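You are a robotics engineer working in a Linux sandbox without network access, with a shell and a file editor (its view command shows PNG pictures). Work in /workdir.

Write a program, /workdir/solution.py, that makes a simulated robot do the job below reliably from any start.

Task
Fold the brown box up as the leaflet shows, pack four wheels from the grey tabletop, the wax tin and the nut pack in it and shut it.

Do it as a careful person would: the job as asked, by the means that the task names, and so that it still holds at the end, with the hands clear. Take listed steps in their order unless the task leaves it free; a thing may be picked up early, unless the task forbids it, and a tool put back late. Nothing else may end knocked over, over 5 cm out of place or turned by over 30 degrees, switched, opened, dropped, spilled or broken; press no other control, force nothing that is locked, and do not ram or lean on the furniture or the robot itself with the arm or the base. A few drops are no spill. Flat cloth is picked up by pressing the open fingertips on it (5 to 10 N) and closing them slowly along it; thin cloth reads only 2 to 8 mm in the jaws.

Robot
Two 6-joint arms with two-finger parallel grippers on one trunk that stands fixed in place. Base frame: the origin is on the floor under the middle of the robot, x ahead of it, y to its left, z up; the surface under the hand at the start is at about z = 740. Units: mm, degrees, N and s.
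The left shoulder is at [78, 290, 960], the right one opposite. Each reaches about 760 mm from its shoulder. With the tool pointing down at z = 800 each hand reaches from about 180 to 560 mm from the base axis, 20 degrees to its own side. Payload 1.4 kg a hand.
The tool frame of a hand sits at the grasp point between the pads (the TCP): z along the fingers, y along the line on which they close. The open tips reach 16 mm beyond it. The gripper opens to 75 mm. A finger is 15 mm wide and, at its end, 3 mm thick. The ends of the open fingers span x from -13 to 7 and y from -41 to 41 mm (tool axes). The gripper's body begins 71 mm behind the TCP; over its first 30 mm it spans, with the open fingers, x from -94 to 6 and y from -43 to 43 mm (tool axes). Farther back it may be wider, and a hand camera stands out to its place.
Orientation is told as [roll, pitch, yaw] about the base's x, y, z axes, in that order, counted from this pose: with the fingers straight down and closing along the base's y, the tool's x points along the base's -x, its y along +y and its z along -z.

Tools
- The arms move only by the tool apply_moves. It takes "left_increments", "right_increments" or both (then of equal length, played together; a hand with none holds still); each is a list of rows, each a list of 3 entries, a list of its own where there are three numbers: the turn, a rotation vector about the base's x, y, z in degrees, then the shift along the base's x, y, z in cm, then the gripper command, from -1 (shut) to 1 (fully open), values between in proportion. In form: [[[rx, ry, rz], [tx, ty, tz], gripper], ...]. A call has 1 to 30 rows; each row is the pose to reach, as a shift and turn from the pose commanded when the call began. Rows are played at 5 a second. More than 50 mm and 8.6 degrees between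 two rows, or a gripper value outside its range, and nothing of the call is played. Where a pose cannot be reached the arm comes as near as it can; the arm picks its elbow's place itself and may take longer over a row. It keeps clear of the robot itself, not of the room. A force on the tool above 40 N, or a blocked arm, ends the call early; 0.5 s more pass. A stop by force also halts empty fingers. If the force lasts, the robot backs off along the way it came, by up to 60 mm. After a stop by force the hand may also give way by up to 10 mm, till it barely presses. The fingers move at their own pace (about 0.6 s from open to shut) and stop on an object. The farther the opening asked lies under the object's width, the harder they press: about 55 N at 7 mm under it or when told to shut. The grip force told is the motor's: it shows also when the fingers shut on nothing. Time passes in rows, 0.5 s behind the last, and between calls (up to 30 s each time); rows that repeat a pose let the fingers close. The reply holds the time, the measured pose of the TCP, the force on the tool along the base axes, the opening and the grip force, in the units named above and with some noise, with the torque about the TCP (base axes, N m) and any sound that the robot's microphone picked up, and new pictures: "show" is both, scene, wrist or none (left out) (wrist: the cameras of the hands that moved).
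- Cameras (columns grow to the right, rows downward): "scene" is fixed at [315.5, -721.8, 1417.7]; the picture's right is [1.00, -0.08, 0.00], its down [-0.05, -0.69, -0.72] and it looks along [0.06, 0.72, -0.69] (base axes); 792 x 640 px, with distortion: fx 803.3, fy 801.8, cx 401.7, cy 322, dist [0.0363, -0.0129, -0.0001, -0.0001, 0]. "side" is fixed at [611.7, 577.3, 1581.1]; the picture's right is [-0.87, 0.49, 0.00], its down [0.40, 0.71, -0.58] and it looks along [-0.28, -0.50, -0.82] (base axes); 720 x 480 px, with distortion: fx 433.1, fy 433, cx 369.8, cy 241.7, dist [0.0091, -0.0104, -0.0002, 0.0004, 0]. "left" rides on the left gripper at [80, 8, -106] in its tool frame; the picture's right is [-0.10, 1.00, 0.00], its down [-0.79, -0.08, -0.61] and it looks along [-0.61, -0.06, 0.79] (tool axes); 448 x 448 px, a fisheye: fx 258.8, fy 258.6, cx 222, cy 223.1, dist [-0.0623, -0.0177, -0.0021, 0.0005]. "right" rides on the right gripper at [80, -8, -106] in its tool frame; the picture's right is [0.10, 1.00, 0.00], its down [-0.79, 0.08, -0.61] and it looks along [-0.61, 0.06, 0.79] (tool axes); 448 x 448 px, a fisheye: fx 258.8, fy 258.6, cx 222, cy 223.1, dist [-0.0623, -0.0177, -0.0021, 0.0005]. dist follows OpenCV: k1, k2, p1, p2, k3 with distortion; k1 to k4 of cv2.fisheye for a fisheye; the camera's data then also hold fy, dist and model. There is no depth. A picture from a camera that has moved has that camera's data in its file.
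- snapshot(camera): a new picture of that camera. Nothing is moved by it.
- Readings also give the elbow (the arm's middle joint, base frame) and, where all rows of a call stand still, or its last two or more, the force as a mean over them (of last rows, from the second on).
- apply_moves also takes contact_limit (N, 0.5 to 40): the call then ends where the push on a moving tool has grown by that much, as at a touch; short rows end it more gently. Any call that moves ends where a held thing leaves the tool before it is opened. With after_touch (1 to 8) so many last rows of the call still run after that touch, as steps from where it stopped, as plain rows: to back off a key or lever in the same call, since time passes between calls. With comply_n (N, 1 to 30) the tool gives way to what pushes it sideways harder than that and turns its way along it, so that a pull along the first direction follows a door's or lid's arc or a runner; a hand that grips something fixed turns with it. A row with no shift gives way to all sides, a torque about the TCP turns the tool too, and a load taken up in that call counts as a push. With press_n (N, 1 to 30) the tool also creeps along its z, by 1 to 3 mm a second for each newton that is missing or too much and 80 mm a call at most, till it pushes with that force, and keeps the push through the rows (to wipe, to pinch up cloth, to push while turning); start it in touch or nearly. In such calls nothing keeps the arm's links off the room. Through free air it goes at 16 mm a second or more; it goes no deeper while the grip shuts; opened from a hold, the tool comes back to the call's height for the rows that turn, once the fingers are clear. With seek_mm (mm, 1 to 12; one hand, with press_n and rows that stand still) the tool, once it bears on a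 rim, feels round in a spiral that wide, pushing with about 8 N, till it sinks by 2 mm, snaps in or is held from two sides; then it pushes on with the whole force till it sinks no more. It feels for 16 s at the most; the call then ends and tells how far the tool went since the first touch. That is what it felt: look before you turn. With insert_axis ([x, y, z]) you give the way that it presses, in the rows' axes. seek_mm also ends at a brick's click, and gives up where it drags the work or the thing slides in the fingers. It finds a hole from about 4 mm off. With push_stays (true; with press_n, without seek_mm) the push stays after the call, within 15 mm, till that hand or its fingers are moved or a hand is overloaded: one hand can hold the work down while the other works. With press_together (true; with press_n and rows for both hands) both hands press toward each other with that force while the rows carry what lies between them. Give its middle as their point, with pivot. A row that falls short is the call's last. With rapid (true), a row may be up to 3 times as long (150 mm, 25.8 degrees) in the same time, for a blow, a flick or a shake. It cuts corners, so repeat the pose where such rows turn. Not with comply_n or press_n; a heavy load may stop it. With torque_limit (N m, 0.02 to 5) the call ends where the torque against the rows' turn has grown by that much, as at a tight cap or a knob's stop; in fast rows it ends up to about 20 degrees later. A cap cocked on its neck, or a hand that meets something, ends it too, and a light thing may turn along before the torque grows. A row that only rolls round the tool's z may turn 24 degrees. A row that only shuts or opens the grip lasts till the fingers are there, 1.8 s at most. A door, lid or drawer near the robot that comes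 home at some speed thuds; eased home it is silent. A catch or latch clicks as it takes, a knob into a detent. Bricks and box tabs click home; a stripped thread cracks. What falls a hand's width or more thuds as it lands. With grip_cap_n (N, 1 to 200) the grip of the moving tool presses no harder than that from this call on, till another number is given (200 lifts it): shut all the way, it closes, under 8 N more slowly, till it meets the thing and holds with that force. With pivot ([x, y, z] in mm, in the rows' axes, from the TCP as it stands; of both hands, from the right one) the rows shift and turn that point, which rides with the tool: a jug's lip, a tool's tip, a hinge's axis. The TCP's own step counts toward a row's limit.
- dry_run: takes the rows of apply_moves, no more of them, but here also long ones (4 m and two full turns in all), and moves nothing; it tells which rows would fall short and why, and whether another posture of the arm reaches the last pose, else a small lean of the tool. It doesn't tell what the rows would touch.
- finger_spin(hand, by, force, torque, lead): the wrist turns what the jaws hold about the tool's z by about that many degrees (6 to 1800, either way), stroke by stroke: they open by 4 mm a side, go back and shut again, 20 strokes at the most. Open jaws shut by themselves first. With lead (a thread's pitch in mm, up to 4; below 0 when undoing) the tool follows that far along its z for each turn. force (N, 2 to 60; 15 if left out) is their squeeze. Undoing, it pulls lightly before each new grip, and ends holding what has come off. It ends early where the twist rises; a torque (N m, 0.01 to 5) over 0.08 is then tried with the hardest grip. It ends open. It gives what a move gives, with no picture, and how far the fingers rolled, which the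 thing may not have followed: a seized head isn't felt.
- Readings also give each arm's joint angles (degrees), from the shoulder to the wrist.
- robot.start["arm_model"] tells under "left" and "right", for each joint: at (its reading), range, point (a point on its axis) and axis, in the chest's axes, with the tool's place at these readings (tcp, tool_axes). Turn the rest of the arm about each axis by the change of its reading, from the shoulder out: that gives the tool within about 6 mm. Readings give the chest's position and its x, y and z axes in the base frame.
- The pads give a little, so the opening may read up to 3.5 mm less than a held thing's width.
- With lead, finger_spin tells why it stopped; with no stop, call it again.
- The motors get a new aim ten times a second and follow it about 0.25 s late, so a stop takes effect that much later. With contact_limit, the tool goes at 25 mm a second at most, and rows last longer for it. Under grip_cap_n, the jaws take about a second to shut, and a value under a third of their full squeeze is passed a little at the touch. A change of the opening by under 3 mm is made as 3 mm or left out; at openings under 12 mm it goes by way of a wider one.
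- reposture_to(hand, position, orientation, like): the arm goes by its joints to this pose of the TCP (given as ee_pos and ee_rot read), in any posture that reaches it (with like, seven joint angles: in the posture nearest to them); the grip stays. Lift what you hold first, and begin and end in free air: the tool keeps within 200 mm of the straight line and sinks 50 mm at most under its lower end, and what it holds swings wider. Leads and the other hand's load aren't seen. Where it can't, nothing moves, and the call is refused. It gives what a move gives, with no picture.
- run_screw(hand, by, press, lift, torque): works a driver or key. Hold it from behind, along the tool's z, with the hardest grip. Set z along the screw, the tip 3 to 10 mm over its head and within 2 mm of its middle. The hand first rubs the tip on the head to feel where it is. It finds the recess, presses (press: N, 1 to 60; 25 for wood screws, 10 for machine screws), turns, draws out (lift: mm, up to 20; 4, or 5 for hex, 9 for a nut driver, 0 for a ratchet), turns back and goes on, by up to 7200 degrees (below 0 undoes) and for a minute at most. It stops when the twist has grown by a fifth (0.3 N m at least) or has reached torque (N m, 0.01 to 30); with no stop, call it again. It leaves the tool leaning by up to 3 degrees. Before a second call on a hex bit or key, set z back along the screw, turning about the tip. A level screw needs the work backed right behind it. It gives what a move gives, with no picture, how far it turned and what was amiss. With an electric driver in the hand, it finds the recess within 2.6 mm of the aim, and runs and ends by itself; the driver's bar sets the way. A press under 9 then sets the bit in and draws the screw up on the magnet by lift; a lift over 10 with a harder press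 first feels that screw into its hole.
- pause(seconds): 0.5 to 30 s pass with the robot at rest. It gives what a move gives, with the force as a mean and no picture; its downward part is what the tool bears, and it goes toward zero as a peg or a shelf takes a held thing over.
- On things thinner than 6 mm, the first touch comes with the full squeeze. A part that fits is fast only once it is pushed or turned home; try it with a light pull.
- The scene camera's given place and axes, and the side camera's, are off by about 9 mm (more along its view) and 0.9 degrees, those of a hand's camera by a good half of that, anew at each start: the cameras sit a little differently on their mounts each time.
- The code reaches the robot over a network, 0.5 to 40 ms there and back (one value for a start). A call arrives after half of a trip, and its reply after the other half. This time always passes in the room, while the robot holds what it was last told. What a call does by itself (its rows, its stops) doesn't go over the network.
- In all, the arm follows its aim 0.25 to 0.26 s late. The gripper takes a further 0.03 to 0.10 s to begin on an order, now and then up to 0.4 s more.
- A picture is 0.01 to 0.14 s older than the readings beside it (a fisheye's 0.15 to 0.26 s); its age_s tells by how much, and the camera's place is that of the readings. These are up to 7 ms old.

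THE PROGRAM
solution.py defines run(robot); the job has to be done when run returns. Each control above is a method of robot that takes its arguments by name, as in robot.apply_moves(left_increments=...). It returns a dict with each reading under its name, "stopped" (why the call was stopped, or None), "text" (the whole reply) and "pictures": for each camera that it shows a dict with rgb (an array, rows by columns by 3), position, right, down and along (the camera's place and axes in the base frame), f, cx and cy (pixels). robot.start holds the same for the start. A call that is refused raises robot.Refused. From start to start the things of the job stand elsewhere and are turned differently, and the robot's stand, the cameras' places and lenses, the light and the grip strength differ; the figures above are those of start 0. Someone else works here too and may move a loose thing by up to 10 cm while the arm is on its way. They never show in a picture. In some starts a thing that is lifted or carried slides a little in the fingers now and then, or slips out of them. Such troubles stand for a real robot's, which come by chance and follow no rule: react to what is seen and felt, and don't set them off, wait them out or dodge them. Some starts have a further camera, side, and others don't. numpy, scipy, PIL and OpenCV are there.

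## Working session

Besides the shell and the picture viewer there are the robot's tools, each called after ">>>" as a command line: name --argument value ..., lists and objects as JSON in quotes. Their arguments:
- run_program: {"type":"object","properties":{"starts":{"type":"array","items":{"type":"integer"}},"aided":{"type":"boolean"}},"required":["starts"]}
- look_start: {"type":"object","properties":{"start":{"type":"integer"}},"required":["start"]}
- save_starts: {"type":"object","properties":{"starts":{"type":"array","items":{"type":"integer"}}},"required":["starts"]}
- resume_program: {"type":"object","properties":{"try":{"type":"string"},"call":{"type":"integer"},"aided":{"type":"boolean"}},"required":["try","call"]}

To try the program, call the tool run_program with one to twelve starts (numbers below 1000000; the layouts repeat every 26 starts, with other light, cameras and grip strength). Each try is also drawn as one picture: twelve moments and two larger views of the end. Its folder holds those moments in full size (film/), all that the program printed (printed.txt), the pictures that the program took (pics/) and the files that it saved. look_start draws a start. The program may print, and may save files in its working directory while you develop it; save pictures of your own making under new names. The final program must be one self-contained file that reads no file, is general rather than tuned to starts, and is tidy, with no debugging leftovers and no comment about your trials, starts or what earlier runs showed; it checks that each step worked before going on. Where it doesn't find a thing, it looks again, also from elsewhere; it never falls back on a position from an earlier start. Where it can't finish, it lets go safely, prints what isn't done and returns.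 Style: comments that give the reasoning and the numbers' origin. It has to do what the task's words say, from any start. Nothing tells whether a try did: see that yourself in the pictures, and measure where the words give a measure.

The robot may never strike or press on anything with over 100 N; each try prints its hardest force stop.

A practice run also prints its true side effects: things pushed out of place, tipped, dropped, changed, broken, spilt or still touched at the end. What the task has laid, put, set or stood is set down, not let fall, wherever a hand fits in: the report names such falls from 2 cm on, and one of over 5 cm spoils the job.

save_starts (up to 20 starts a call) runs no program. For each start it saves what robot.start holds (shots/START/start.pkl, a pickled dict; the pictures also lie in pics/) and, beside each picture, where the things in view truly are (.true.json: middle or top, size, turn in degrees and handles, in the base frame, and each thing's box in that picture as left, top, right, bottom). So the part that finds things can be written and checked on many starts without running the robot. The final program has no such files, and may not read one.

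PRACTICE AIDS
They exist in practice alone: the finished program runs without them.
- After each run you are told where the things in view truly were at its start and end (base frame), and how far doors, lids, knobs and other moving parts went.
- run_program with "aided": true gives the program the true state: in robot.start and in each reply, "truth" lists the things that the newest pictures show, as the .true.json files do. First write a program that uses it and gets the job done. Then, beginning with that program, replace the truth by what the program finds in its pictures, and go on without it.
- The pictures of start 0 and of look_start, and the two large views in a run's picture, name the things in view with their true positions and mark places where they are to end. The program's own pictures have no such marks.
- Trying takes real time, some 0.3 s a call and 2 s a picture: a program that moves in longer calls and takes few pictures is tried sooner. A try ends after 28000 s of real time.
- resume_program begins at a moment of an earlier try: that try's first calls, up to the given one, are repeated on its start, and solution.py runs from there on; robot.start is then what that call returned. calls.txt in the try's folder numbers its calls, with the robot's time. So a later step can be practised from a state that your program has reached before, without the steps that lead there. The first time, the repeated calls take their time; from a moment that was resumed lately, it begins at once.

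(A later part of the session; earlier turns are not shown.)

```bash
cd /workdir && wc -l src/*.py && cat mk.sh && cat dev/set058.py
```

```text
  221 src/a_geom.py
  495 src/b_see.py
  161 src/c_move.py
  195 src/d_work.py
  210 src/e_pack.py
  463 src/f_fold.py
   57 src/g_job.py
 1802 total
#!/bin/bash
# mk.sh 'python settings' [RUN STATE]... : build solution.py for dev; embeds these states (chosen by the robot's time) and prints the calls to resume from
cat src/[a-y]_*.py dev/dbg.py > solution.py
if [ -f "$1" ]; then cat "$1" >> solution.py; else echo "$1" >> solution.py; fi
shift
python3 - "$@" <<'P'
import sys,glob,base64,re
a=sys.argv[1:]
for name,st in zip(a[::2],a[1::2]):
    run=(glob.glob('runs/'+name)+sorted(glob.glob('runs/%s*'%name)))[0]
    t=re.search(r'SAVED %s t ([\d.]+)'%st,open((glob.glob(run+'/saved.txt')+[run+'/printed.txt'])[0]).read()).group(1)
    open('solution.py','a').write('\nimport base64\nSTATES[%s]=base64.b64decode(%r)\n'%(t,base64.b64encode(open(f'{run}/{st}.pkl','rb').read())))
    print(run,t,[l[:50] for l in open(run+'/calls.txt') if re.search(r'\b%s\b'%re.escape(t),l[:40])])
P
python3 -m py_compile solution.py
Dev.trace=1; TRACE={"roll_front_wall":2,"raise_sprung_wall":2}
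def FAULT(s,f,paths):
    k=int(round(abs(s.r.start['left_ee_pos'][0])*10))%6
    if f.f_code.co_name!='roll_front_wall' or 'left' not in paths: return False
    a=paths['left'][0]
    return (k==0 and a.opening==24) or (k==1 and a.place[2]<TABLE+70)
```

```bash
cd /workdir && cat src/a_geom.py src/b_see.py
```

```text
import copy
from typing import NamedTuple

import cv2
import numpy as np
from scipy.ndimage import map_coordinates
from scipy.spatial.distance import cdist
from scipy.spatial.transform import Rotation

A = np.array
X, Y, Z = np.eye(3)
TABLE = 740.0                               # height of the tabletop, from the robot's description
SIGN = {"left": 1, "right": -1}             # the side of the base's y on which each arm stands
OTHER = {"left": "right", "right": "left"}
DOWN = np.diag([-1.0, 1.0, -1.0])           # tool axes at roll = pitch = yaw = 0


class Unfinished(Exception):
    """A step could not be done; the text says which."""


# ---------------------------------------------------------------- geometry (mm, degrees)

def turn(vector):
    return cv2.Rodrigues(np.radians(A(vector, float)))[0]


def turn_vector(matrix):
    return np.degrees(cv2.Rodrigues(np.ascontiguousarray(matrix))[0].ravel())


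def unit(vectors):
    vectors = A(vectors, float)
    return vectors / (np.linalg.norm(vectors, axis=-1, keepdims=True) + 1e-12)


def sin(angle):
    return np.sin(np.radians(angle))


def cos(angle):
    return np.cos(np.radians(angle))


def rows_dot(a, b):
    return (a * b).sum(-1)


# ---------------------------------------------------------------- the arm
# Link sizes and ranges are those of robot.start["arm_model"], without its joint that never moves.

JOINT_RANGE = A([[-148, 173], [-88, 118], [2, 175], [-88, 88], [2, 178], [-118, 118]], float)
JOINT_STIFFNESS = A([80, 80, 80, 10, 10, 10], float)        # N m / rad, measured by leaning on the table
JOINT_LAG = A([0.17, 0.70, 0.42, 0.28, 0.35, 0.33])         # degrees by which friction stops a joint short
WRIST_TO_TCP = A([44.0, 0.0, 166.3])


def forward(hand, q):
    """TCP, tool axes, and a point and the axis of each joint."""
    s = SIGN[hand]
    points = A([[60, 0, 960], [80, 0, 960], [80, 0, 1224], [325, 0, 1284], [325, 0, 1210], [325, 0, 1210]]) + 300 * s * Y
    axes = A([-s * Z, Y, Y, Y, s * X, s * Z])
    tcp = points[5] + DOWN @ WRIST_TO_TCP
    rot, shift = np.eye(3), np.zeros(3)
    for i, angle in enumerate(q - A([0, 0, 90, 90, 90, 0])):
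        points[i], axes[i] = rot @ points[i] + shift, rot @ axes[i]
        step = turn(axes[i] * angle)
        rot, shift = step @ rot, step @ (shift - points[i]) + points[i]
    return rot @ tcp + shift, rot @ DOWN, points, axes


def inverse(hand, tcp, rot):
    """Joint angles (elbow up) for a tool pose, or None beyond the arm's length."""
    s = SIGN[hand]
    wrist = tcp - rot @ WRIST_TO_TCP - [60, 300 * s, 960]
    heading = np.arctan2(wrist[1], wrist[0])
    outward = A([np.cos(heading), np.sin(heading), 0])
    across = np.cross(Z, outward)
    along = rot[:, 2]
    pitch = np.arctan2(-along[2], along @ outward)
    link = np.cos(pitch) * outward - np.sin(pitch) * Z
    r, h = (wrist - 74 * link) @ outward - 20, (wrist - 74 * link)[2]
    upper, fore, span = 264.0, np.hypot(245, 60), np.hypot(r, h)
    if not 30 < span < upper + fore:
        return None
    rise = np.arctan2(h, r) + np.arccos((upper ** 2 + span ** 2 - fore ** 2) / (2 * upper * span))
    slope = np.arctan2(h - upper * np.sin(rise), r - upper * np.cos(rise)) - np.arctan2(60, 245)
    unrolled = np.cross(across, link)
    roll = np.arctan2(np.cross(unrolled, rot[:, 0]) @ along, unrolled @ rot[:, 0])
    sideways = np.arcsin(np.clip(along @ across, -1, 1))
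    return np.degrees([-s * heading, np.pi / 2 - rise, rise - slope, pitch + slope, np.pi / 2 + s * sideways, -s * roll])


def joint_margin(q):
    return -99.0 if q is None else min((q - JOINT_RANGE[:, 0]).min(), (JOINT_RANGE[:, 1] - q).min())


def read_pose(reply, hand):
    roll, pitch, yaw = reply[hand + "_ee_rot"]
    return A(reply[hand + "_ee_pos"], float), turn(yaw * Z) @ turn(pitch * Y) @ turn(roll * X) @ DOWN


def read_joints(reply, hand):
    return np.delete(A(reply[hand + "_joint angles"], float), 2)


# ---------------------------------------------------------------- the blank
# Box frame: origin under the middle of the floor panel, x toward the lid, y to the left, z up.
# The outlines were measured on pictures of the flat blank. Creases lie at half the card's thickness.

CARD = 3.0
HALF_X, HALF_Y, WALL = 81.5, 111.5, 50.0    # floor creases, and the height of a wall above its crease


class Panel:
    def __init__(self, parent, pivot, axis, outline):
        self.parent, self.pivot, self.axis = parent, A([*pivot, CARD / 2]), A(axis, float)
        corners = A(outline, float)
        if cv2.contourArea(corners.astype(np.float32), oriented=True) < 0:
            corners = corners[::-1]
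        edges = unit(np.roll(corners, -1, 0) - corners)
        self.corners = corners
        self.normals = np.stack([edges[:, 1], -edges[:, 0]], 1)
        self.limits = rows_dot(self.normals, corners)


def make_panels():
    def mirrored(half):
        return half + [(x, -y) for x, y in half[::-1]]

    panels = {
        "floor": Panel(None, (0, 0), Z, mirrored([(-81.5, 111.5), (81.5, 111.5)])),
        "front wall": Panel("floor", (-81.5, 0), Y, mirrored([(-131.5, 111.5), (-81.5, 111.5)])),
        "wall top": Panel("front wall", (-131.5, 0), Y, mirrored([(-138, 108.7), (-131.5, 109)])),
        "inner wall": Panel("wall top", (-138, 0), Y, mirrored([(-185.8, 105), (-138, 108.7)])),
        "back wall": Panel("floor", (81.5, 0), -Y, mirrored([(81.5, 111.5), (131.3, 111.5)])),
        "lid": Panel("back wall", (131.3, 0), -Y, mirrored([(131.3, 108.3), (285, 108.3)])),
        "lid flap": Panel("lid", (285, 0), -Y, mirrored([(285, 103.2), (325.3, 91)])),
    }
    for side, s in SIGN.items():
        wall = side + " side"
        for name, parent, pivot, axis, outline in (
            (wall, "floor", (0, 111.5), s * X, [(-78.5, 111.5), (-78.5, 161), (78.5, 161), (78.5, 111.5)]),
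            (side + " front ear", wall, (-78.5, 0), Y, [(-78.5, 114.3), (-139, 114.3), (-139, 149), (-119, 159), (-78.5, 159)]),
            (side + " back ear", wall, (78.5, 0), -Y, [(78.5, 114.3), (134.2, 114.3), (134.2, 149), (114.2, 159), (78.5, 159)]),
            (side + " lid wing", "lid", (0, 107), s * X,
             [(137.5, 108.3), (144, 122.5), (153, 132), (181, 148.3), (262, 148.3), (277.5, 108.3)]),
        ):
            panels[name] = Panel(parent, A(pivot) * [1, s], axis, A(outline) * [1, s])
    return panels


PANELS = make_panels()
NAMES = list(PANELS)
CREASES = NAMES[1:]                         # each panel but the floor hangs on one crease, named after it


def panel_frames(angles, rot=np.eye(3), origin=np.zeros(3)):
    """For each panel the rotation and shift that take its place in the flat blank to its folded place."""
    frames = {"floor": (rot, origin)}
    for name in CREASES:
        panel = PANELS[name]
        rot, shift = frames[panel.parent]
        fold = turn(panel.axis * angles.get(name, 0.0))
        frames[name] = (rot @ fold, rot @ (panel.pivot - fold @ panel.pivot) + shift)
    return frames


def moved_by():
    """[panel, crease]: whether folding that crease moves that panel."""
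    table = np.zeros((len(NAMES), len(CREASES)), bool)
    for i, name in enumerate(NAMES):
        while name != "floor":
            table[i, CREASES.index(name)] = True
            name = PANELS[name].parent
    return table


def outline_samples(spacing=6):
    """Rows of panel number, x, y and outward normal along all outlines, clear of the corners."""
    samples = []
    for i, panel in enumerate(PANELS.values()):
        for a, b, normal in zip(panel.corners, np.roll(panel.corners, -1, 0), panel.normals):
            length = np.linalg.norm(b - a) - 4
            count = int(round(length / spacing))
            samples += [[i, *(a + unit(b - a) * (2 + length * (k + 0.5) / count)), *normal] for k in range(count)]
    return A(samples)


def cut_edges(samples):
    """Which samples lie on a cut edge; beyond the others the card goes on across a crease."""
    beyond, cut = samples[:, 1:3] + samples[:, 3:5], np.ones(len(samples), bool)
    for name in CREASES:
        for own, other in ((name, PANELS[name].parent), (PANELS[name].parent, name)):
            cut &= (samples[:, 0] != NAMES.index(own)) | (beyond @ PANELS[other].normals.T > PANELS[other].limits).any(1)
    return cut


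MOVED_BY = moved_by()
OUTLINE = outline_samples()
IS_CUT = cut_edges(OUTLINE)


def rim_points(frames):
    """Points along the edges of all panels."""
    return np.vstack([np.insert(OUTLINE[OUTLINE[:, 0] == i, 1:3], 2, CARD / 2, axis=1) @ frames[name][0].T + frames[name][1]
                      for i, name in enumerate(NAMES)])


def first_hit(frames, eye, points):
    """The panel that the ray from the eye through each point meets first (-1: none), and how far behind the point."""
    nearest, which = np.full(len(points), np.inf), np.full(len(points), -1)
    for i, (name, panel) in enumerate(PANELS.items()):
        rot, shift = frames[name]
        start, rays = (eye - shift) @ rot, (points - eye) @ rot
        for face in (0, CARD):
            reach = (face - start[2]) / np.where(np.abs(rays[:, 2]) < 1e-9, 1e-9, rays[:, 2])
            spot = start[:2] + rays[:, :2] * reach[:, None]
            hit = (reach > 0) & (reach < nearest) & (spot @ panel.normals.T <= panel.limits + 0.3).all(1)
            nearest[hit], which[hit] = reach[hit], i
    return which, (nearest - 1) * np.linalg.norm(points - eye, axis=1)


# ---------------------------------------------------------------- pictures

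FINGERTIP = A([6.7, 1.4, 15.7])     # a finger's corner on the camera's side, in tool axes; y from its pad
CARD_WARMTH = 0.46                  # log(red / blue) of the card, more than the grey table's in every light


def project(picture, points):
    """Pixels of points given in the camera's axes."""
    k, (x, y, z) = picture["dist"], np.moveaxis(points, -1, 0)
    if picture["model"] == "fisheye":
        r = np.hypot(x, y) + 1e-9
        angle = np.arctan2(r, z)
        t = np.minimum(angle ** 2, 2.0)
        scale = angle * (1 + t * (k[0] + t * (k[1] + t * (k[2] + t * k[3])))) / r
    else:
        z = np.maximum(z, 1)
        t = np.minimum((x ** 2 + y ** 2) / z ** 2, 2.0)
        scale = (1 + t * (k[0] + t * (k[1] + t * k[4]))) / z
    return np.stack([picture["f"] * x * scale + picture["cx"], picture["fy"] * y * scale + picture["cy"]], -1)


def given_pose(picture):
    u, _, v = np.linalg.svd(A([picture["right"], picture["down"], picture["along"]], float).T)
    return A(picture["position"], float), u @ v


def sample(image, pixels):
    return map_coordinates(image, [pixels[..., 1], pixels[..., 0]], order=1, mode="nearest")


def hand_spheres(opening):
    """The hand as balls (x, y, z, radius in tool axes): fingers, body, camera boom, wrist."""
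    balls = []
    for s in (1, -1):
        for z, back, thick in ((11, -9, 3.5), (2, -13, 4), (-8, -24, 5), (-20, -36, 7.5), (-34, -54, 10), (-52, -72, 13)):
            for x in np.linspace(7 - thick, back, 2 + int(-back / thick / 1.5)):
                balls.append([x, s * (opening / 2 + thick - 2), z, thick + 1])
    balls += [[x, y, -80, 20] for x in (-12, -44, -76) for y in (-32, 0, 32)]
    balls += [[-44, 0, z, 38] for z in (-110, -140, -170)]
    balls += [[x, 0, -118, 10] for x in (5, 25, 45, 65)] + [[88, 0, -114, 20]]
    return A(balls, float)


def arm_spheres(hand, q, opening):
    """The hand, the wrist motors and the two long links as balls in the base frame."""
    tcp, rot, points, axes = forward(hand, q)
    balls = hand_spheres(opening)
    balls[:, :3] = balls[:, :3] @ rot.T + tcp
    links = [[*(points[5] + axes[4] * SIGN[hand] * reach), 38] for reach in (30, 60)]
    for a, b, radius in ((1, 2, 50), (2, 3, 50), (3, 5, 45)):
        links += [[*p, radius] for p in np.linspace(points[a], points[b], 3 if a == 3 else 8)]
    return np.vstack([balls, links])


def behind_balls(eye, points, balls, margin):
    """Which points the balls hide from the eye."""
    rays, offsets = unit(points - eye), balls[:, :3] - eye
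    along = rays @ offsets.T
    near = rows_dot(offsets, offsets) - along ** 2 < (balls[:, 3] + margin) ** 2
    return (near & (along > 0) & (along < np.linalg.norm(points - eye, axis=1)[:, None])).any(1)


class View:
    """One picture, with the readings taken beside it and its colours balanced on the grey table."""

    def __init__(self, name, reply):
        self.name, self.picture = name, reply["pictures"][name]
        self.joints = {hand: read_joints(reply, hand) for hand in SIGN}
        self.opening = {hand: reply[hand + "_opening"] for hand in SIGN}
        self.eye, self.axes = given_pose(self.picture)
        self.rgb = cv2.GaussianBlur(self.picture["rgb"].astype(np.float32), (0, 0), 0.7)
        if name in SIGN:
            tcp, rot = read_pose(reply, name)
            exact = inverse(name, tcp, rot)         # finer than the joint readings' tenth of a degree
            if exact is not None and np.abs(exact - self.joints[name]).max() < 1:
                self.joints[name] = exact
            self.mount = (self.eye - tcp) @ rot, rot.T @ self.axes

    def pixels(self, points):
        return project(self.picture, (points - self.eye) @ self.axes)

    def inside(self, points):
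        """Which points fall well inside the picture (a fisheye's image circle ends at about 235 px)."""
        pixels, (height, width) = self.pixels(points), self.rgb.shape[:2]
        ok = (pixels > 4).all(-1) & (pixels < [width - 5, height - 5]).all(-1) & ((points - self.eye) @ self.axes[:, 2] > 5)
        if self.name in SIGN:
            ok &= np.linalg.norm(pixels - [self.picture["cx"], self.picture["cy"]], axis=-1) < 228
        return ok

    def colours(self, points):
        pixels = self.pixels(points)
        return np.stack([sample(self.rgb[..., i], pixels) for i in range(3)], -1)

    def table_colour(self):
        """The commonest nearly grey colour in front of the robot, or None if the table hardly shows."""
        grid = np.stack(np.meshgrid(np.arange(200, 640, 8), np.arange(-440, 300, 8), [TABLE]), -1).reshape(-1, 3)
        colours = self.colours(grid[self.inside(grid)]) + 1
        warmth, green = np.log(colours[:, 0] / colours[:, 2]), np.log(colours[:, 1] / colours[:, 2])
        grey = (warmth > -0.25) & (warmth < 0.33) & (np.abs(green - warmth / 2) < 0.12) & (colours.mean(1) > 75)
        return np.median(colours[grey], 0) if grey.sum() > 150 else None

    def balance(self, table):
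        self.rgb = self.rgb / table.astype(np.float32)      # the lit table is now (1, 1, 1)
        self.light = self.rgb.mean(2)
        self.warmth = np.log((self.rgb[..., 0] + 0.03) / (self.rgb[..., 2] + 0.03))
        self.brown = self.rgb[..., 0] - self.rgb[..., 2]
        self.log_rgb = np.log(self.rgb + 0.05)


def table_grid(step):
    """Places on the table, as far as things may lie on it."""
    return np.stack(np.meshgrid(np.arange(150, 820, step), np.arange(-580, 560, step), [TABLE], indexing="ij"), -1)[:, :, 0]


MAP_STEP = 4.0
TABLE_MAP = table_grid(MAP_STEP)
< truncated lines 340-477 >
... = np.stack([rows_dot(view.pixels(points + 0.1 * axis) - pixels, directions) / 0.1 for axis in np.eye(3)], 1)
        slopes = np.zeros((len(points), len(self.x)))
        slopes[:, AT[view.name]] = -np.c_[pull @ view.axes, np.radians(np.cross(points - view.eye, pull) @ view.axes)]
        if view.name in SIGN and with_arm:
            _, _, pivots, axes = forward(view.name, view.joints[view.name] + self.joint_error(view.name))
            swing = -np.radians(rows_dot(np.cross(points[:, None] - pivots, pull[:, None]), axes))
            slopes[:, AT[view.name + " offset"]] = slopes[:, AT[view.name + " flex"]] = swing
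        return slopes, pull

    def measure_fingertips(self, view):
        """Find the two dark fingertips against a bright ground: they fix the camera on its mount."""
        hand, step = view.name, 0.25
        tcp, rot, _, _ = forward(hand, view.joints[hand] + self.joint_error(hand))
        across, along = np.meshgrid(np.arange(-12, 12, step), np.arange(14, -18, -step))
        tips, found = [], []
        for s in (1, -1):
            tip = (FINGERTIP + Y * view.opening[hand] / 2) * [1, s, 1]
            patch = (tip + across[..., None] * Y + along[..., None] * Z) @ rot.T + tcp
            light = sample(view.light, view.pixels(patch))
            ground, finger = np.median(light[:40]), np.percentile(light[-20:], 15)
            _, labels, boxes, _ = cv2.connectedComponentsWithStats((light < (ground + finger) / 2).astype(np.uint8))
            dark = labels == 1 + np.argmax(np.bincount(labels[-1], minlength=len(boxes) + 1)[1:])
            widths = dark.sum(1) * step
            top = np.argmax(widths >= 1.5)
            # A fingertip is about 5 mm wide 4 mm behind its end; anything else has dark ground behind it.
            if ground < 1.8 * finger or not 4 < top < len(widths) - 20 or not 2.5 < widths[top + 16] < 8:
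                return False
            tips.append(rot @ tip + tcp)
            found.append(view.pixels(patch[top:top + 6][dark[top:top + 6]].mean(0) + 0.7 * rot[:, 2]))
        points = np.repeat(tips, 2, 0)
        slopes, _ = self.camera_slopes(view, points, np.tile(np.eye(2), (2, 1)), with_arm=False)
        self.correct(slopes, (A(found) - view.pixels(A(tips))).ravel(), 0.7)
        self.place_camera(view)
        return True

    def outline(self, view, frames, cuts=False):
        """Visible samples of the box's outline against the table, or else of all cut edges that stand free of
        what is behind them: panel numbers, points, and in the picture their tangents (px per mm) and normals."""
        panel = OUTLINE[:, 0].astype(int)
        rots, shifts = (A([frames[name][i] for name in NAMES])[panel] for i in (0, 1))
        upper = rows_dot(view.eye - shifts, rots[:, :, 2]) > CARD / 2       # the cut edge is dark: take the face's rim
        points = rows_dot(rots, np.c_[OUTLINE[:, 1:3], upper * CARD][:, None]) + shifts
        normals = rows_dot(rots[:, :, :2], OUTLINE[:, None, 3:5])
        tangents = np.cross(rots[:, :, 2], normals)
        outward = unit(np.cross(tangents, points - view.eye))
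        facing = rows_dot(outward, normals)
        outward *= np.sign(facing)[:, None]
        behind, depth = first_hit(frames, view.eye, points + 4.5 * outward)
        if cuts:
            keep = IS_CUT & (depth > 6) & (first_hit(frames, view.eye, points)[1] > -4)
        else:
            keep = (np.abs(facing) > 0.15) & (behind < 0) & (first_hit(frames, view.eye, points - 1.5 * outward)[0] == panel)
        keep &= view.inside(points)
        keep[keep] = ~self.hidden(view, points[keep])
        panel, points, tangents, outward = panel[keep], points[keep], tangents[keep], outward[keep]
        pixels = view.pixels(points)
        along, away = view.pixels(points + tangents) - pixels, view.pixels(points + outward) - pixels
        return panel, points, along, unit(away - unit(along) * rows_dot(away, unit(along))[:, None])

    def box_slopes(self, view, frames, panel, points, directions):
        slopes, pull = self.camera_slopes(view, points, directions)
        slopes[:, AT["box"]] = np.c_[pull, np.radians(np.cross(points - frames["floor"][1], pull))]
        pivots = A([frames[name][0] @ PANELS[name].pivot + frames[name][1] for name in CREASES])
        axes = A([frames[name][0] @ PANELS[name].axis for name in CREASES])
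        swing = np.radians(rows_dot(np.cross(points[:, None] - pivots, pull[:, None]), axes))
        slopes[:, AT["creases"]] = swing * MOVED_BY[panel]
        return slopes

    @staticmethod
    def find_edges(view, pixels, normals, reach):
        """Along each normal, the place within reach where brown card gives way to grey table."""
        steps = np.arange(-reach.max() - 4, reach.max() + 4.1, 0.5)
        track = pixels[:, None] + normals[:, None] * steps[:, None]
        brown, warmth, light = (sample(image, track) for image in (view.brown, view.warmth, view.light))
        drop = brown[:, 6:-10] - brown[:, 10:-6]
        beyond_is_table = (warmth[:, 16:] < CARD_WARMTH / 2) & (light[:, 16:] > 0.45)
        plausible = beyond_is_table & (warmth[:, 2:-14] > CARD_WARMTH / 2) & (np.abs(steps[8:-8]) <= reach[:, None])
        best = np.argmax(drop * plausible * (1 - 0.4 * np.abs(steps[8:-8]) / reach[:, None]), 1).clip(1, drop.shape[1] - 2)
        each = np.arange(len(pixels))
        before, peak, after = (drop[each, best + k] for k in (-1, 0, 1))
        between = np.clip((after - before) / (2 * np.maximum(2 * peak - before - after, 1e-6)), -1, 1)
        return steps[8:-8][best] + 0.5 * between, plausible[each, best] & (peak > 0.05)

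    def fit(self, views):
        """Fit the outline to these views, coarse to fine. Returns the share of it that was found in the best one."""
        prior, prior_weight, cov = self.x.copy(), np.linalg.inv(self.cov), self.cov
        for blur in (12, 8, 5, 3, 2, 1.2, 1, 1):
            frames, weight, pull, shares = self.frames(), prior_weight.copy(), prior_weight @ (prior - self.x), [0]
            for view in views:
                self.place_camera(view)
                panel, points, _, normals = self.outline(view, frames)
                if len(points) < 25:
                    continue
                slopes = self.box_slopes(view, frames, panel, points, normals)
                spread = np.sqrt(rows_dot(slopes @ cov, slopes))
                misses, found = self.find_edges(view, view.pixels(points), normals, np.clip(3 * spread + blur, 2.5, 36))
                # Neighbouring samples err alike, so each counts as if it were good to 1.5 px only.
                trust = found / (1.5 * blur) ** 2 / (1 + misses ** 2 / (blur ** 2 + spread ** 2))
                weight += slopes.T @ (slopes * trust[:, None])
                pull += slopes.T @ (misses * trust)
                shares.append(np.mean(found & (np.abs(misses) < 1.5)))
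            cov = np.linalg.inv(weight)
            self.x = self.x + cov @ pull
        self.cov = (cov + cov.T) / 2
        for view in views:
            self.place_camera(view)
        return max(shares)

    # ----- searching, for changes too large for the fit

    def card_map(self, view):
        """For each place on the map: 1 where the view shows card that way, -1 bare table, 0 something else."""
        points = TABLE_MAP.reshape(-1, 3)
        visible = view.inside(points)
        visible[visible] = ~self.hidden(view, points[visible])
        pixels = view.pixels(points)
        card = np.clip((sample(view.warmth, pixels) - 0.32) / 0.1, -1, 1)      # the card's shadow reaches 0.25, card 0.4 and more
        light = sample(view.light, pixels)
        visible &= light > np.where(card > 0, 0.25, 0.5)        # card in shade is dark, but so are the arms and tyres
        return (card * visible).reshape(TABLE_MAP.shape[:2]).astype(np.float32)

    def seek(self, views, maps, distance, angle):
        """Slide and turn the box over the maps, and put it where it covers most card and least table."""
        middle, yaw, rim = self.box()[1], self.x[YAW], int(distance / MAP_STEP)
        turns = np.arange(-angle, angle + 1, 3)
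        cover = A([sum(cv2.matchTemplate(np.pad(card, rim), silhouette(self.angles(), turn((yaw + more) * Z), middle, view.eye), cv2.TM_CCORR)
                       for view, card in zip(views, maps)) for more in turns])
        k, i, j = np.unravel_index(cover.argmax(), cover.shape)
        nearby = cover[np.abs(turns) <= 3, rim - 2:rim + 3, rim - 2:rim + 3]
        if cover.max() > nearby.max() + 30 * len(views):        # 30 map cells: one long edge off by 2 mm
            self.assume_box(middle[0] + (i - rim) * MAP_STEP, middle[1] + (j - rim) * MAP_STEP, yaw + turns[k], 22, 4)

    def support(self, view, card, angles):
        """How well a view bears out these crease angles: up to 1 for each sample of a cut edge that shows as a step
        in colour (15 % tells one from grain and flutes), as much less for each that doesn't, and a tenth for each map cell."""
        _, points, along, normals = self.outline(view, panel_frames(angles, *self.box()), cuts=True)
        patches = (view.pixels(points)[:, None, None] + normals[:, None, None] * np.arange(-2.5, 2.6)[:, None, None]
                   + along[:, None, None] * A([[-2.5], [0], [2.5]]))
        colours = np.stack([sample(view.log_rgb[..., i], patches) for i in range(3)], -1).mean(2)
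        step = np.linalg.norm(colours[:, 2:] - colours[:, :-2], axis=-1).max(1, initial=1e-6)
        edges = np.clip(np.log2(step / 0.15), -1, 1) * np.minimum(np.linalg.norm(along, axis=1), 1)
        return edges.sum() + 0.1 * (card * silhouette(angles, *self.box(), view.eye)).sum()

    def scan(self, views, maps, name):
        """The angle of a crease that suits the views best. Chance edges are worth some 10, so another angle
        must be better than the one believed by that much, and by twice that if it is far from it."""
        angles, candidates = self.angles(), np.arange(-3, 100, 3.0)
        support = A([sum(self.support(view, card, {**angles, name: angle}) for view, card in zip(views, maps)) for angle in candidates])
        return candidates[np.argmax(support - np.interp(np.abs(candidates - angles[name]), [0, 12, 60], [0, 10, 20]))]

    def found_as(self, shape, views, maps, distance, angle):
        """The belief that results if the box is sought in that shape: how well it is borne out, the share of
        its outline that was met, and itself."""
        trial = copy.deepcopy(self)
        for name, value, spread in shape:
            trial.assume_crease(name, value, spread)
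        trial.seek(views, maps, distance, angle)
        share = trial.fit(views)
        return sum(trial.support(view, card, trial.angles()) for view, card in zip(views, maps)), share, trial

    def track(self, views, creases=(), distance=130, angle=30):
        """Find the box, and the angles of these creases, in new views. Nothing is changed unless it is found:
        a right fit meets over 70 % of the outline in the best view, a wrong one under 60 %."""
        search = views, [self.card_map(view) for view in views], distance, angle
        if creases in RESTING_SHAPES:
            shapes = [[(name, value, 8) for name, value in zip(creases, shape)] for shape in RESTING_SHAPES[creases]]
            _, share, trial = max((self.found_as(shape, *search) for shape in shapes), key=lambda found: found[0])
        else:
            _, share, trial = self.found_as([], *search)
            for name in creases:
                trial.assume_crease(name, trial.scan(*search[:2], name), 2)
            if creases:
                _, share, trial = self.found_as([(name, trial.angles()[name], 2) for name in creases], *search)
        if share > 0.65:
            self.x, self.cov = trial.x, trial.cov
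        return share > 0.65


# ---------------------------------------------------------------- the things to be packed

class Kind(NamedTuple):
    hand: str           # the arm on whose side these things lie
    count: int
    size: tuple         # length, width, height
    mark: tuple         # length, width and depth of its coloured part, which is at the top
    least: tuple        # that colour: at least these logarithms of red / green, green / blue,
    most: tuple         # and at most these


KINDS = {"wheel": Kind("left", 4, (57, 57, 27), (51, 51, 0), (0.5, -9), (9, -0.15)),
         "wax tin": Kind("right", 1, (45, 45, 26), (45, 45, 4), (-0.1, 0.65), (0.6, 9)),
         "nut pack": Kind("right", 1, (52, 36, 22), (52, 36, 22), (-9, 0.15), (-0.3, 9))}


class Thing(NamedTuple):
    name: str
    place: np.ndarray   # the middle of its underside
    yaw: float          # of its length
    doubt: float        # how far off the place may be

    def rim(self):
        """Points round its upper edge."""
        length, width, height = KINDS[self.name].size
        ring = A([[cos(a), sin(a), 0] for a in range(0, 360, 15)])
        if length != width:
            ring /= np.abs(ring).max(1, keepdims=True)
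        return self.place + height * Z + ring * [length / 2, width / 2, 0] @ turn(self.yaw * Z).T


def find_things(view, name, base=TABLE):
    """The things of this kind that stand at that height. The coloured part is mapped onto the planes of its
    top and of its bottom; what both maps share is its ground plan, free of the sides that the camera sees."""
    kind, step = KINDS[name], 1.5
    red, green, blue = np.moveaxis(np.log(view.rgb + 0.04), -1, 0)
    hue = np.stack([red - green, green - blue], -1)
    mask = np.minimum(hue - kind.least, kind.most - hue).min(-1) - (view.rgb.max(2) < 0.15)
    grid, plan = table_grid(step), True
    for depth in {0, kind.mark[2]}:
        points = grid + (base - TABLE + kind.size[2] - depth) * Z
        plan = plan & view.inside(points) & (sample(mask, view.pixels(points)) > 0)
    things = []
    for contour in cv2.findContours(plan.astype(np.uint8), cv2.RETR_EXTERNAL, cv2.CHAIN_APPROX_NONE)[0]:
        corners = cv2.boxPoints(cv2.minAreaRect(contour))[:, ::-1] * step + grid[0, 0, :2]
        length, width = sorted((corners[1] - corners[0], corners[2] - corners[1]), key=np.linalg.norm, reverse=True)
        misfit = np.abs(np.linalg.norm([length, width], axis=1) + step - kind.mark[:2]).max()
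        if np.linalg.norm(width) > 10 and misfit < 35:
            place = A([*corners.mean(0), base])
            doubt = misfit / 2 + np.linalg.norm(place - view.eye) / 150
            things.append(Thing(name, place, np.degrees(np.arctan2(length[1], length[0])), doubt))
    return things


def merged(things):
    """Of several sightings of one thing the surest is kept."""
    kept = []
    for thing in sorted(things, key=lambda thing: thing.doubt):
        same = [other for other in kept if other.name == thing.name]
        if len(same) < KINDS[thing.name].count and all(np.linalg.norm(other.place - thing.place) > 42 for other in same):
            kept.append(thing)
    return kept
```

```bash
cd /workdir && sed -n 115,262p src/b_see.py
```

```text
MAP_STEP = 4.0
TABLE_MAP = table_grid(MAP_STEP)


def silhouette(angles, rot, origin, eye):
    """The part of the table's map that the box covers as seen from the eye."""
    image = np.zeros(TABLE_MAP.shape[:2], np.float32)
    for name, (axes, shift) in panel_frames(angles, rot, origin).items():
        rays = np.insert(PANELS[name].corners, 2, CARD / 2, axis=1) @ axes.T + shift - eye
        ground = eye + rays * (eye[2] - TABLE) / np.maximum(-rays[:, 2:], 20)
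        cv2.fillConvexPoly(image, np.round((ground - TABLE_MAP[0, 0])[:, 1::-1] / MAP_STEP * 16).astype(np.int32), 1.0, shift=4)
    return image


# ---------------------------------------------------------------- what is believed about the box and the robot

def state_layout():
    """Where each unknown sits in the state, and its standard deviation at the start."""
    spreads = {"box": [200, 200, 1.0, 0.1, 0.1, 40], "creases": [0.2] * len(CREASES),
               "scene": [6, 6, 9, 0.7, 0.7, 0.7], "side": [6, 6, 9, 0.7, 0.7, 0.7]}
    for hand in SIGN:
        spreads[hand + " offset"] = [0.8, 1.0, 1.0, 2.5, 2.5, 3.5]          # constant errors of the joint readings
        spreads[hand + " flex"] = [0.12, 0.18, 0.18, 0.3, 0.3, 0.3]         # their share that changes with posture
        spreads[hand] = [3.5, 3.5, 3.5, 0.5, 0.5, 0.5]                      # the camera on its mount
    ends = np.cumsum([len(spread) for spread in spreads.values()])
    slices = {name: slice(end - len(spread), end) for (name, spread), end in zip(spreads.items(), ends)}
    return slices, np.concatenate(list(spreads.values()))


AT, FIRST_SPREAD = state_layout()
YAW = AT["box"].stop - 1
POSE = [0, 1, YAW]                  # where the box's x, y and yaw sit in the state
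# Creases in a row can't be measured one by one, but they come to rest in few shapes: card that was folded
# to 90 degrees springs back to a little over 50 unless something holds it.
FRONT_CREASES, LID_CREASES = ("front wall", "wall top", "inner wall"), ("back wall", "lid", "lid flap")
RESTING_SHAPES = {FRONT_CREASES: [(0, 0, 0), (52, 5, 5), (52, 35, 15), (52, 50, 55), (90, 80, 100)],
                  LID_CREASES: [(35, 0, 70), (52, 25, 70), (56, 52, 72), (84, 80, 80), (88, 92, 88)]}


class Belief:
    """A Kalman filter over the box's pose, its crease angles, and the errors of arms and cameras.

    The hands are up to 6 degrees from where they are read, which is far too much for 3 mm card.
    Fitting the blank's outline in the hands' pictures measures those errors along with the box.
    """

    def __init__(self):
        self.x = np.zeros(len(FIRST_SPREAD))
        self.cov = np.diag(FIRST_SPREAD ** 2)
        self.table_colours, self.last_joints = {}, {}

    # ----- reading the state

    def box(self):
        x, y, z, roll, pitch, yaw = self.x[AT["box"]]
        return turn([roll, pitch, 0]) @ turn(yaw * Z), A([x, y, TABLE + z])

    def angles(self):
        return dict(zip(CREASES, self.x[AT["creases"]]))

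    def frames(self):
        return panel_frames(self.angles(), *self.box())

    def joint_error(self, hand):
        return self.x[AT[hand + " offset"]] + self.x[AT[hand + " flex"]]

    def place_camera(self, view):
        """Set the view's eye and axes to where its camera is believed to be."""
        error = self.x[AT[view.name]]
        if view.name in SIGN:
            tcp, rot, _, _ = forward(view.name, view.joints[view.name] + self.joint_error(view.name))
            eye, axes = tcp + rot @ view.mount[0], rot @ view.mount[1]
        else:
            eye, axes = given_pose(view.picture)
        view.eye, view.axes = eye + axes @ error[:3], axes @ turn(error[3:])

    def view(self, name, reply):
        view = View(name, reply)
        self.place_camera(view)
        table = view.table_colour()
        if table is not None:
            self.table_colours[name] = table
        view.balance(self.table_colours.get(name, np.full(3, 120.0)))
        return view

    def hidden(self, view, points):
        """Which points the arms hide."""
        hidden = np.zeros(len(points), bool)
        for hand in SIGN:
            balls = arm_spheres(hand, view.joints[hand] + self.joint_error(hand), view.opening[hand])
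            if hand == view.name:
                hidden |= behind_balls(view.eye, points, balls[np.linalg.norm(balls[:, :3] - view.eye, axis=1) > 75], 3)
            else:
                hidden |= behind_balls(view.eye, points, balls, 10)
        return hidden

    # ----- changing the state

    def assume(self, index, value, spread):
        """Forget what was known about one unknown."""
        self.x[index] = value
        self.cov[index, :] = self.cov[:, index] = 0
        self.cov[index, index] = spread ** 2

    def assume_crease(self, name, angle, spread):
        self.assume(AT["creases"].start + CREASES.index(name), angle, spread)

    def assume_box(self, x, y, yaw, distance, angle):
        for index, value, spread in zip(POSE, (x, y, yaw), (distance, distance, angle)):
            self.assume(index, value, spread)

    def box_may_have_moved(self, distance, angle):
        self.cov[POSE, POSE] += A([distance, distance, angle]) ** 2

    def arm_has_moved(self, hand, joints):
        """The flex is forgotten over about 40 degrees of joint travel."""
        kept = np.exp(-np.linalg.norm(joints - self.last_joints.get(hand, joints)) / 40) * 0.97
        self.last_joints[hand] = joints
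        part = AT[hand + " flex"]
        self.x[part] *= kept
        self.cov[part, :] *= kept
        self.cov[:, part] *= kept
        self.cov[part, part] += np.diag(FIRST_SPREAD[part] ** 2 * (1 - kept ** 2))

    def correct(self, slopes, misses, spread):
        """The plain Kalman step for measurements that miss their prediction by so much, unless that is over 5 sigma."""
        weight = np.linalg.inv(slopes @ self.cov @ slopes.T + spread ** 2 * np.eye(len(misses)))
        if misses @ weight @ misses < 25:
            gain = self.cov @ slopes.T @ weight
            self.x += gain @ misses
            self.cov -= gain @ slopes @ self.cov

    # ----- measuring

    def camera_slopes(self, view, points, directions, with_arm=True):
        """How far each point's pixel moves along its direction with each error of the camera and its arm.

        Also returns how far it moves with the point itself."""
        pixels = view.pixels(points)
        pull = np.stack([rows_dot(view.pixels(points + 0.1 * axis) - pixels, directions) / 0.1 for axis in np.eye(3)], 1)
        slopes = np.zeros((len(points), len(self.x)))
        slopes[:, AT[view.name]] = -np.c_[pull @ view.axes, np.radians(np.cross(points - view.eye, pull) @ view.axes)]
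        if view.name in SIGN and with_arm:
            _, _, pivots, axes = forward(view.name, view.joints[view.name] + self.joint_error(view.name))
            swing = -np.radians(rows_dot(np.cross(points[:, None] - pivots, pull[:, None]), axes))
            slopes[:, AT[view.name + " offset"]] = slopes[:, AT[view.name + " flex"]] = swing
```

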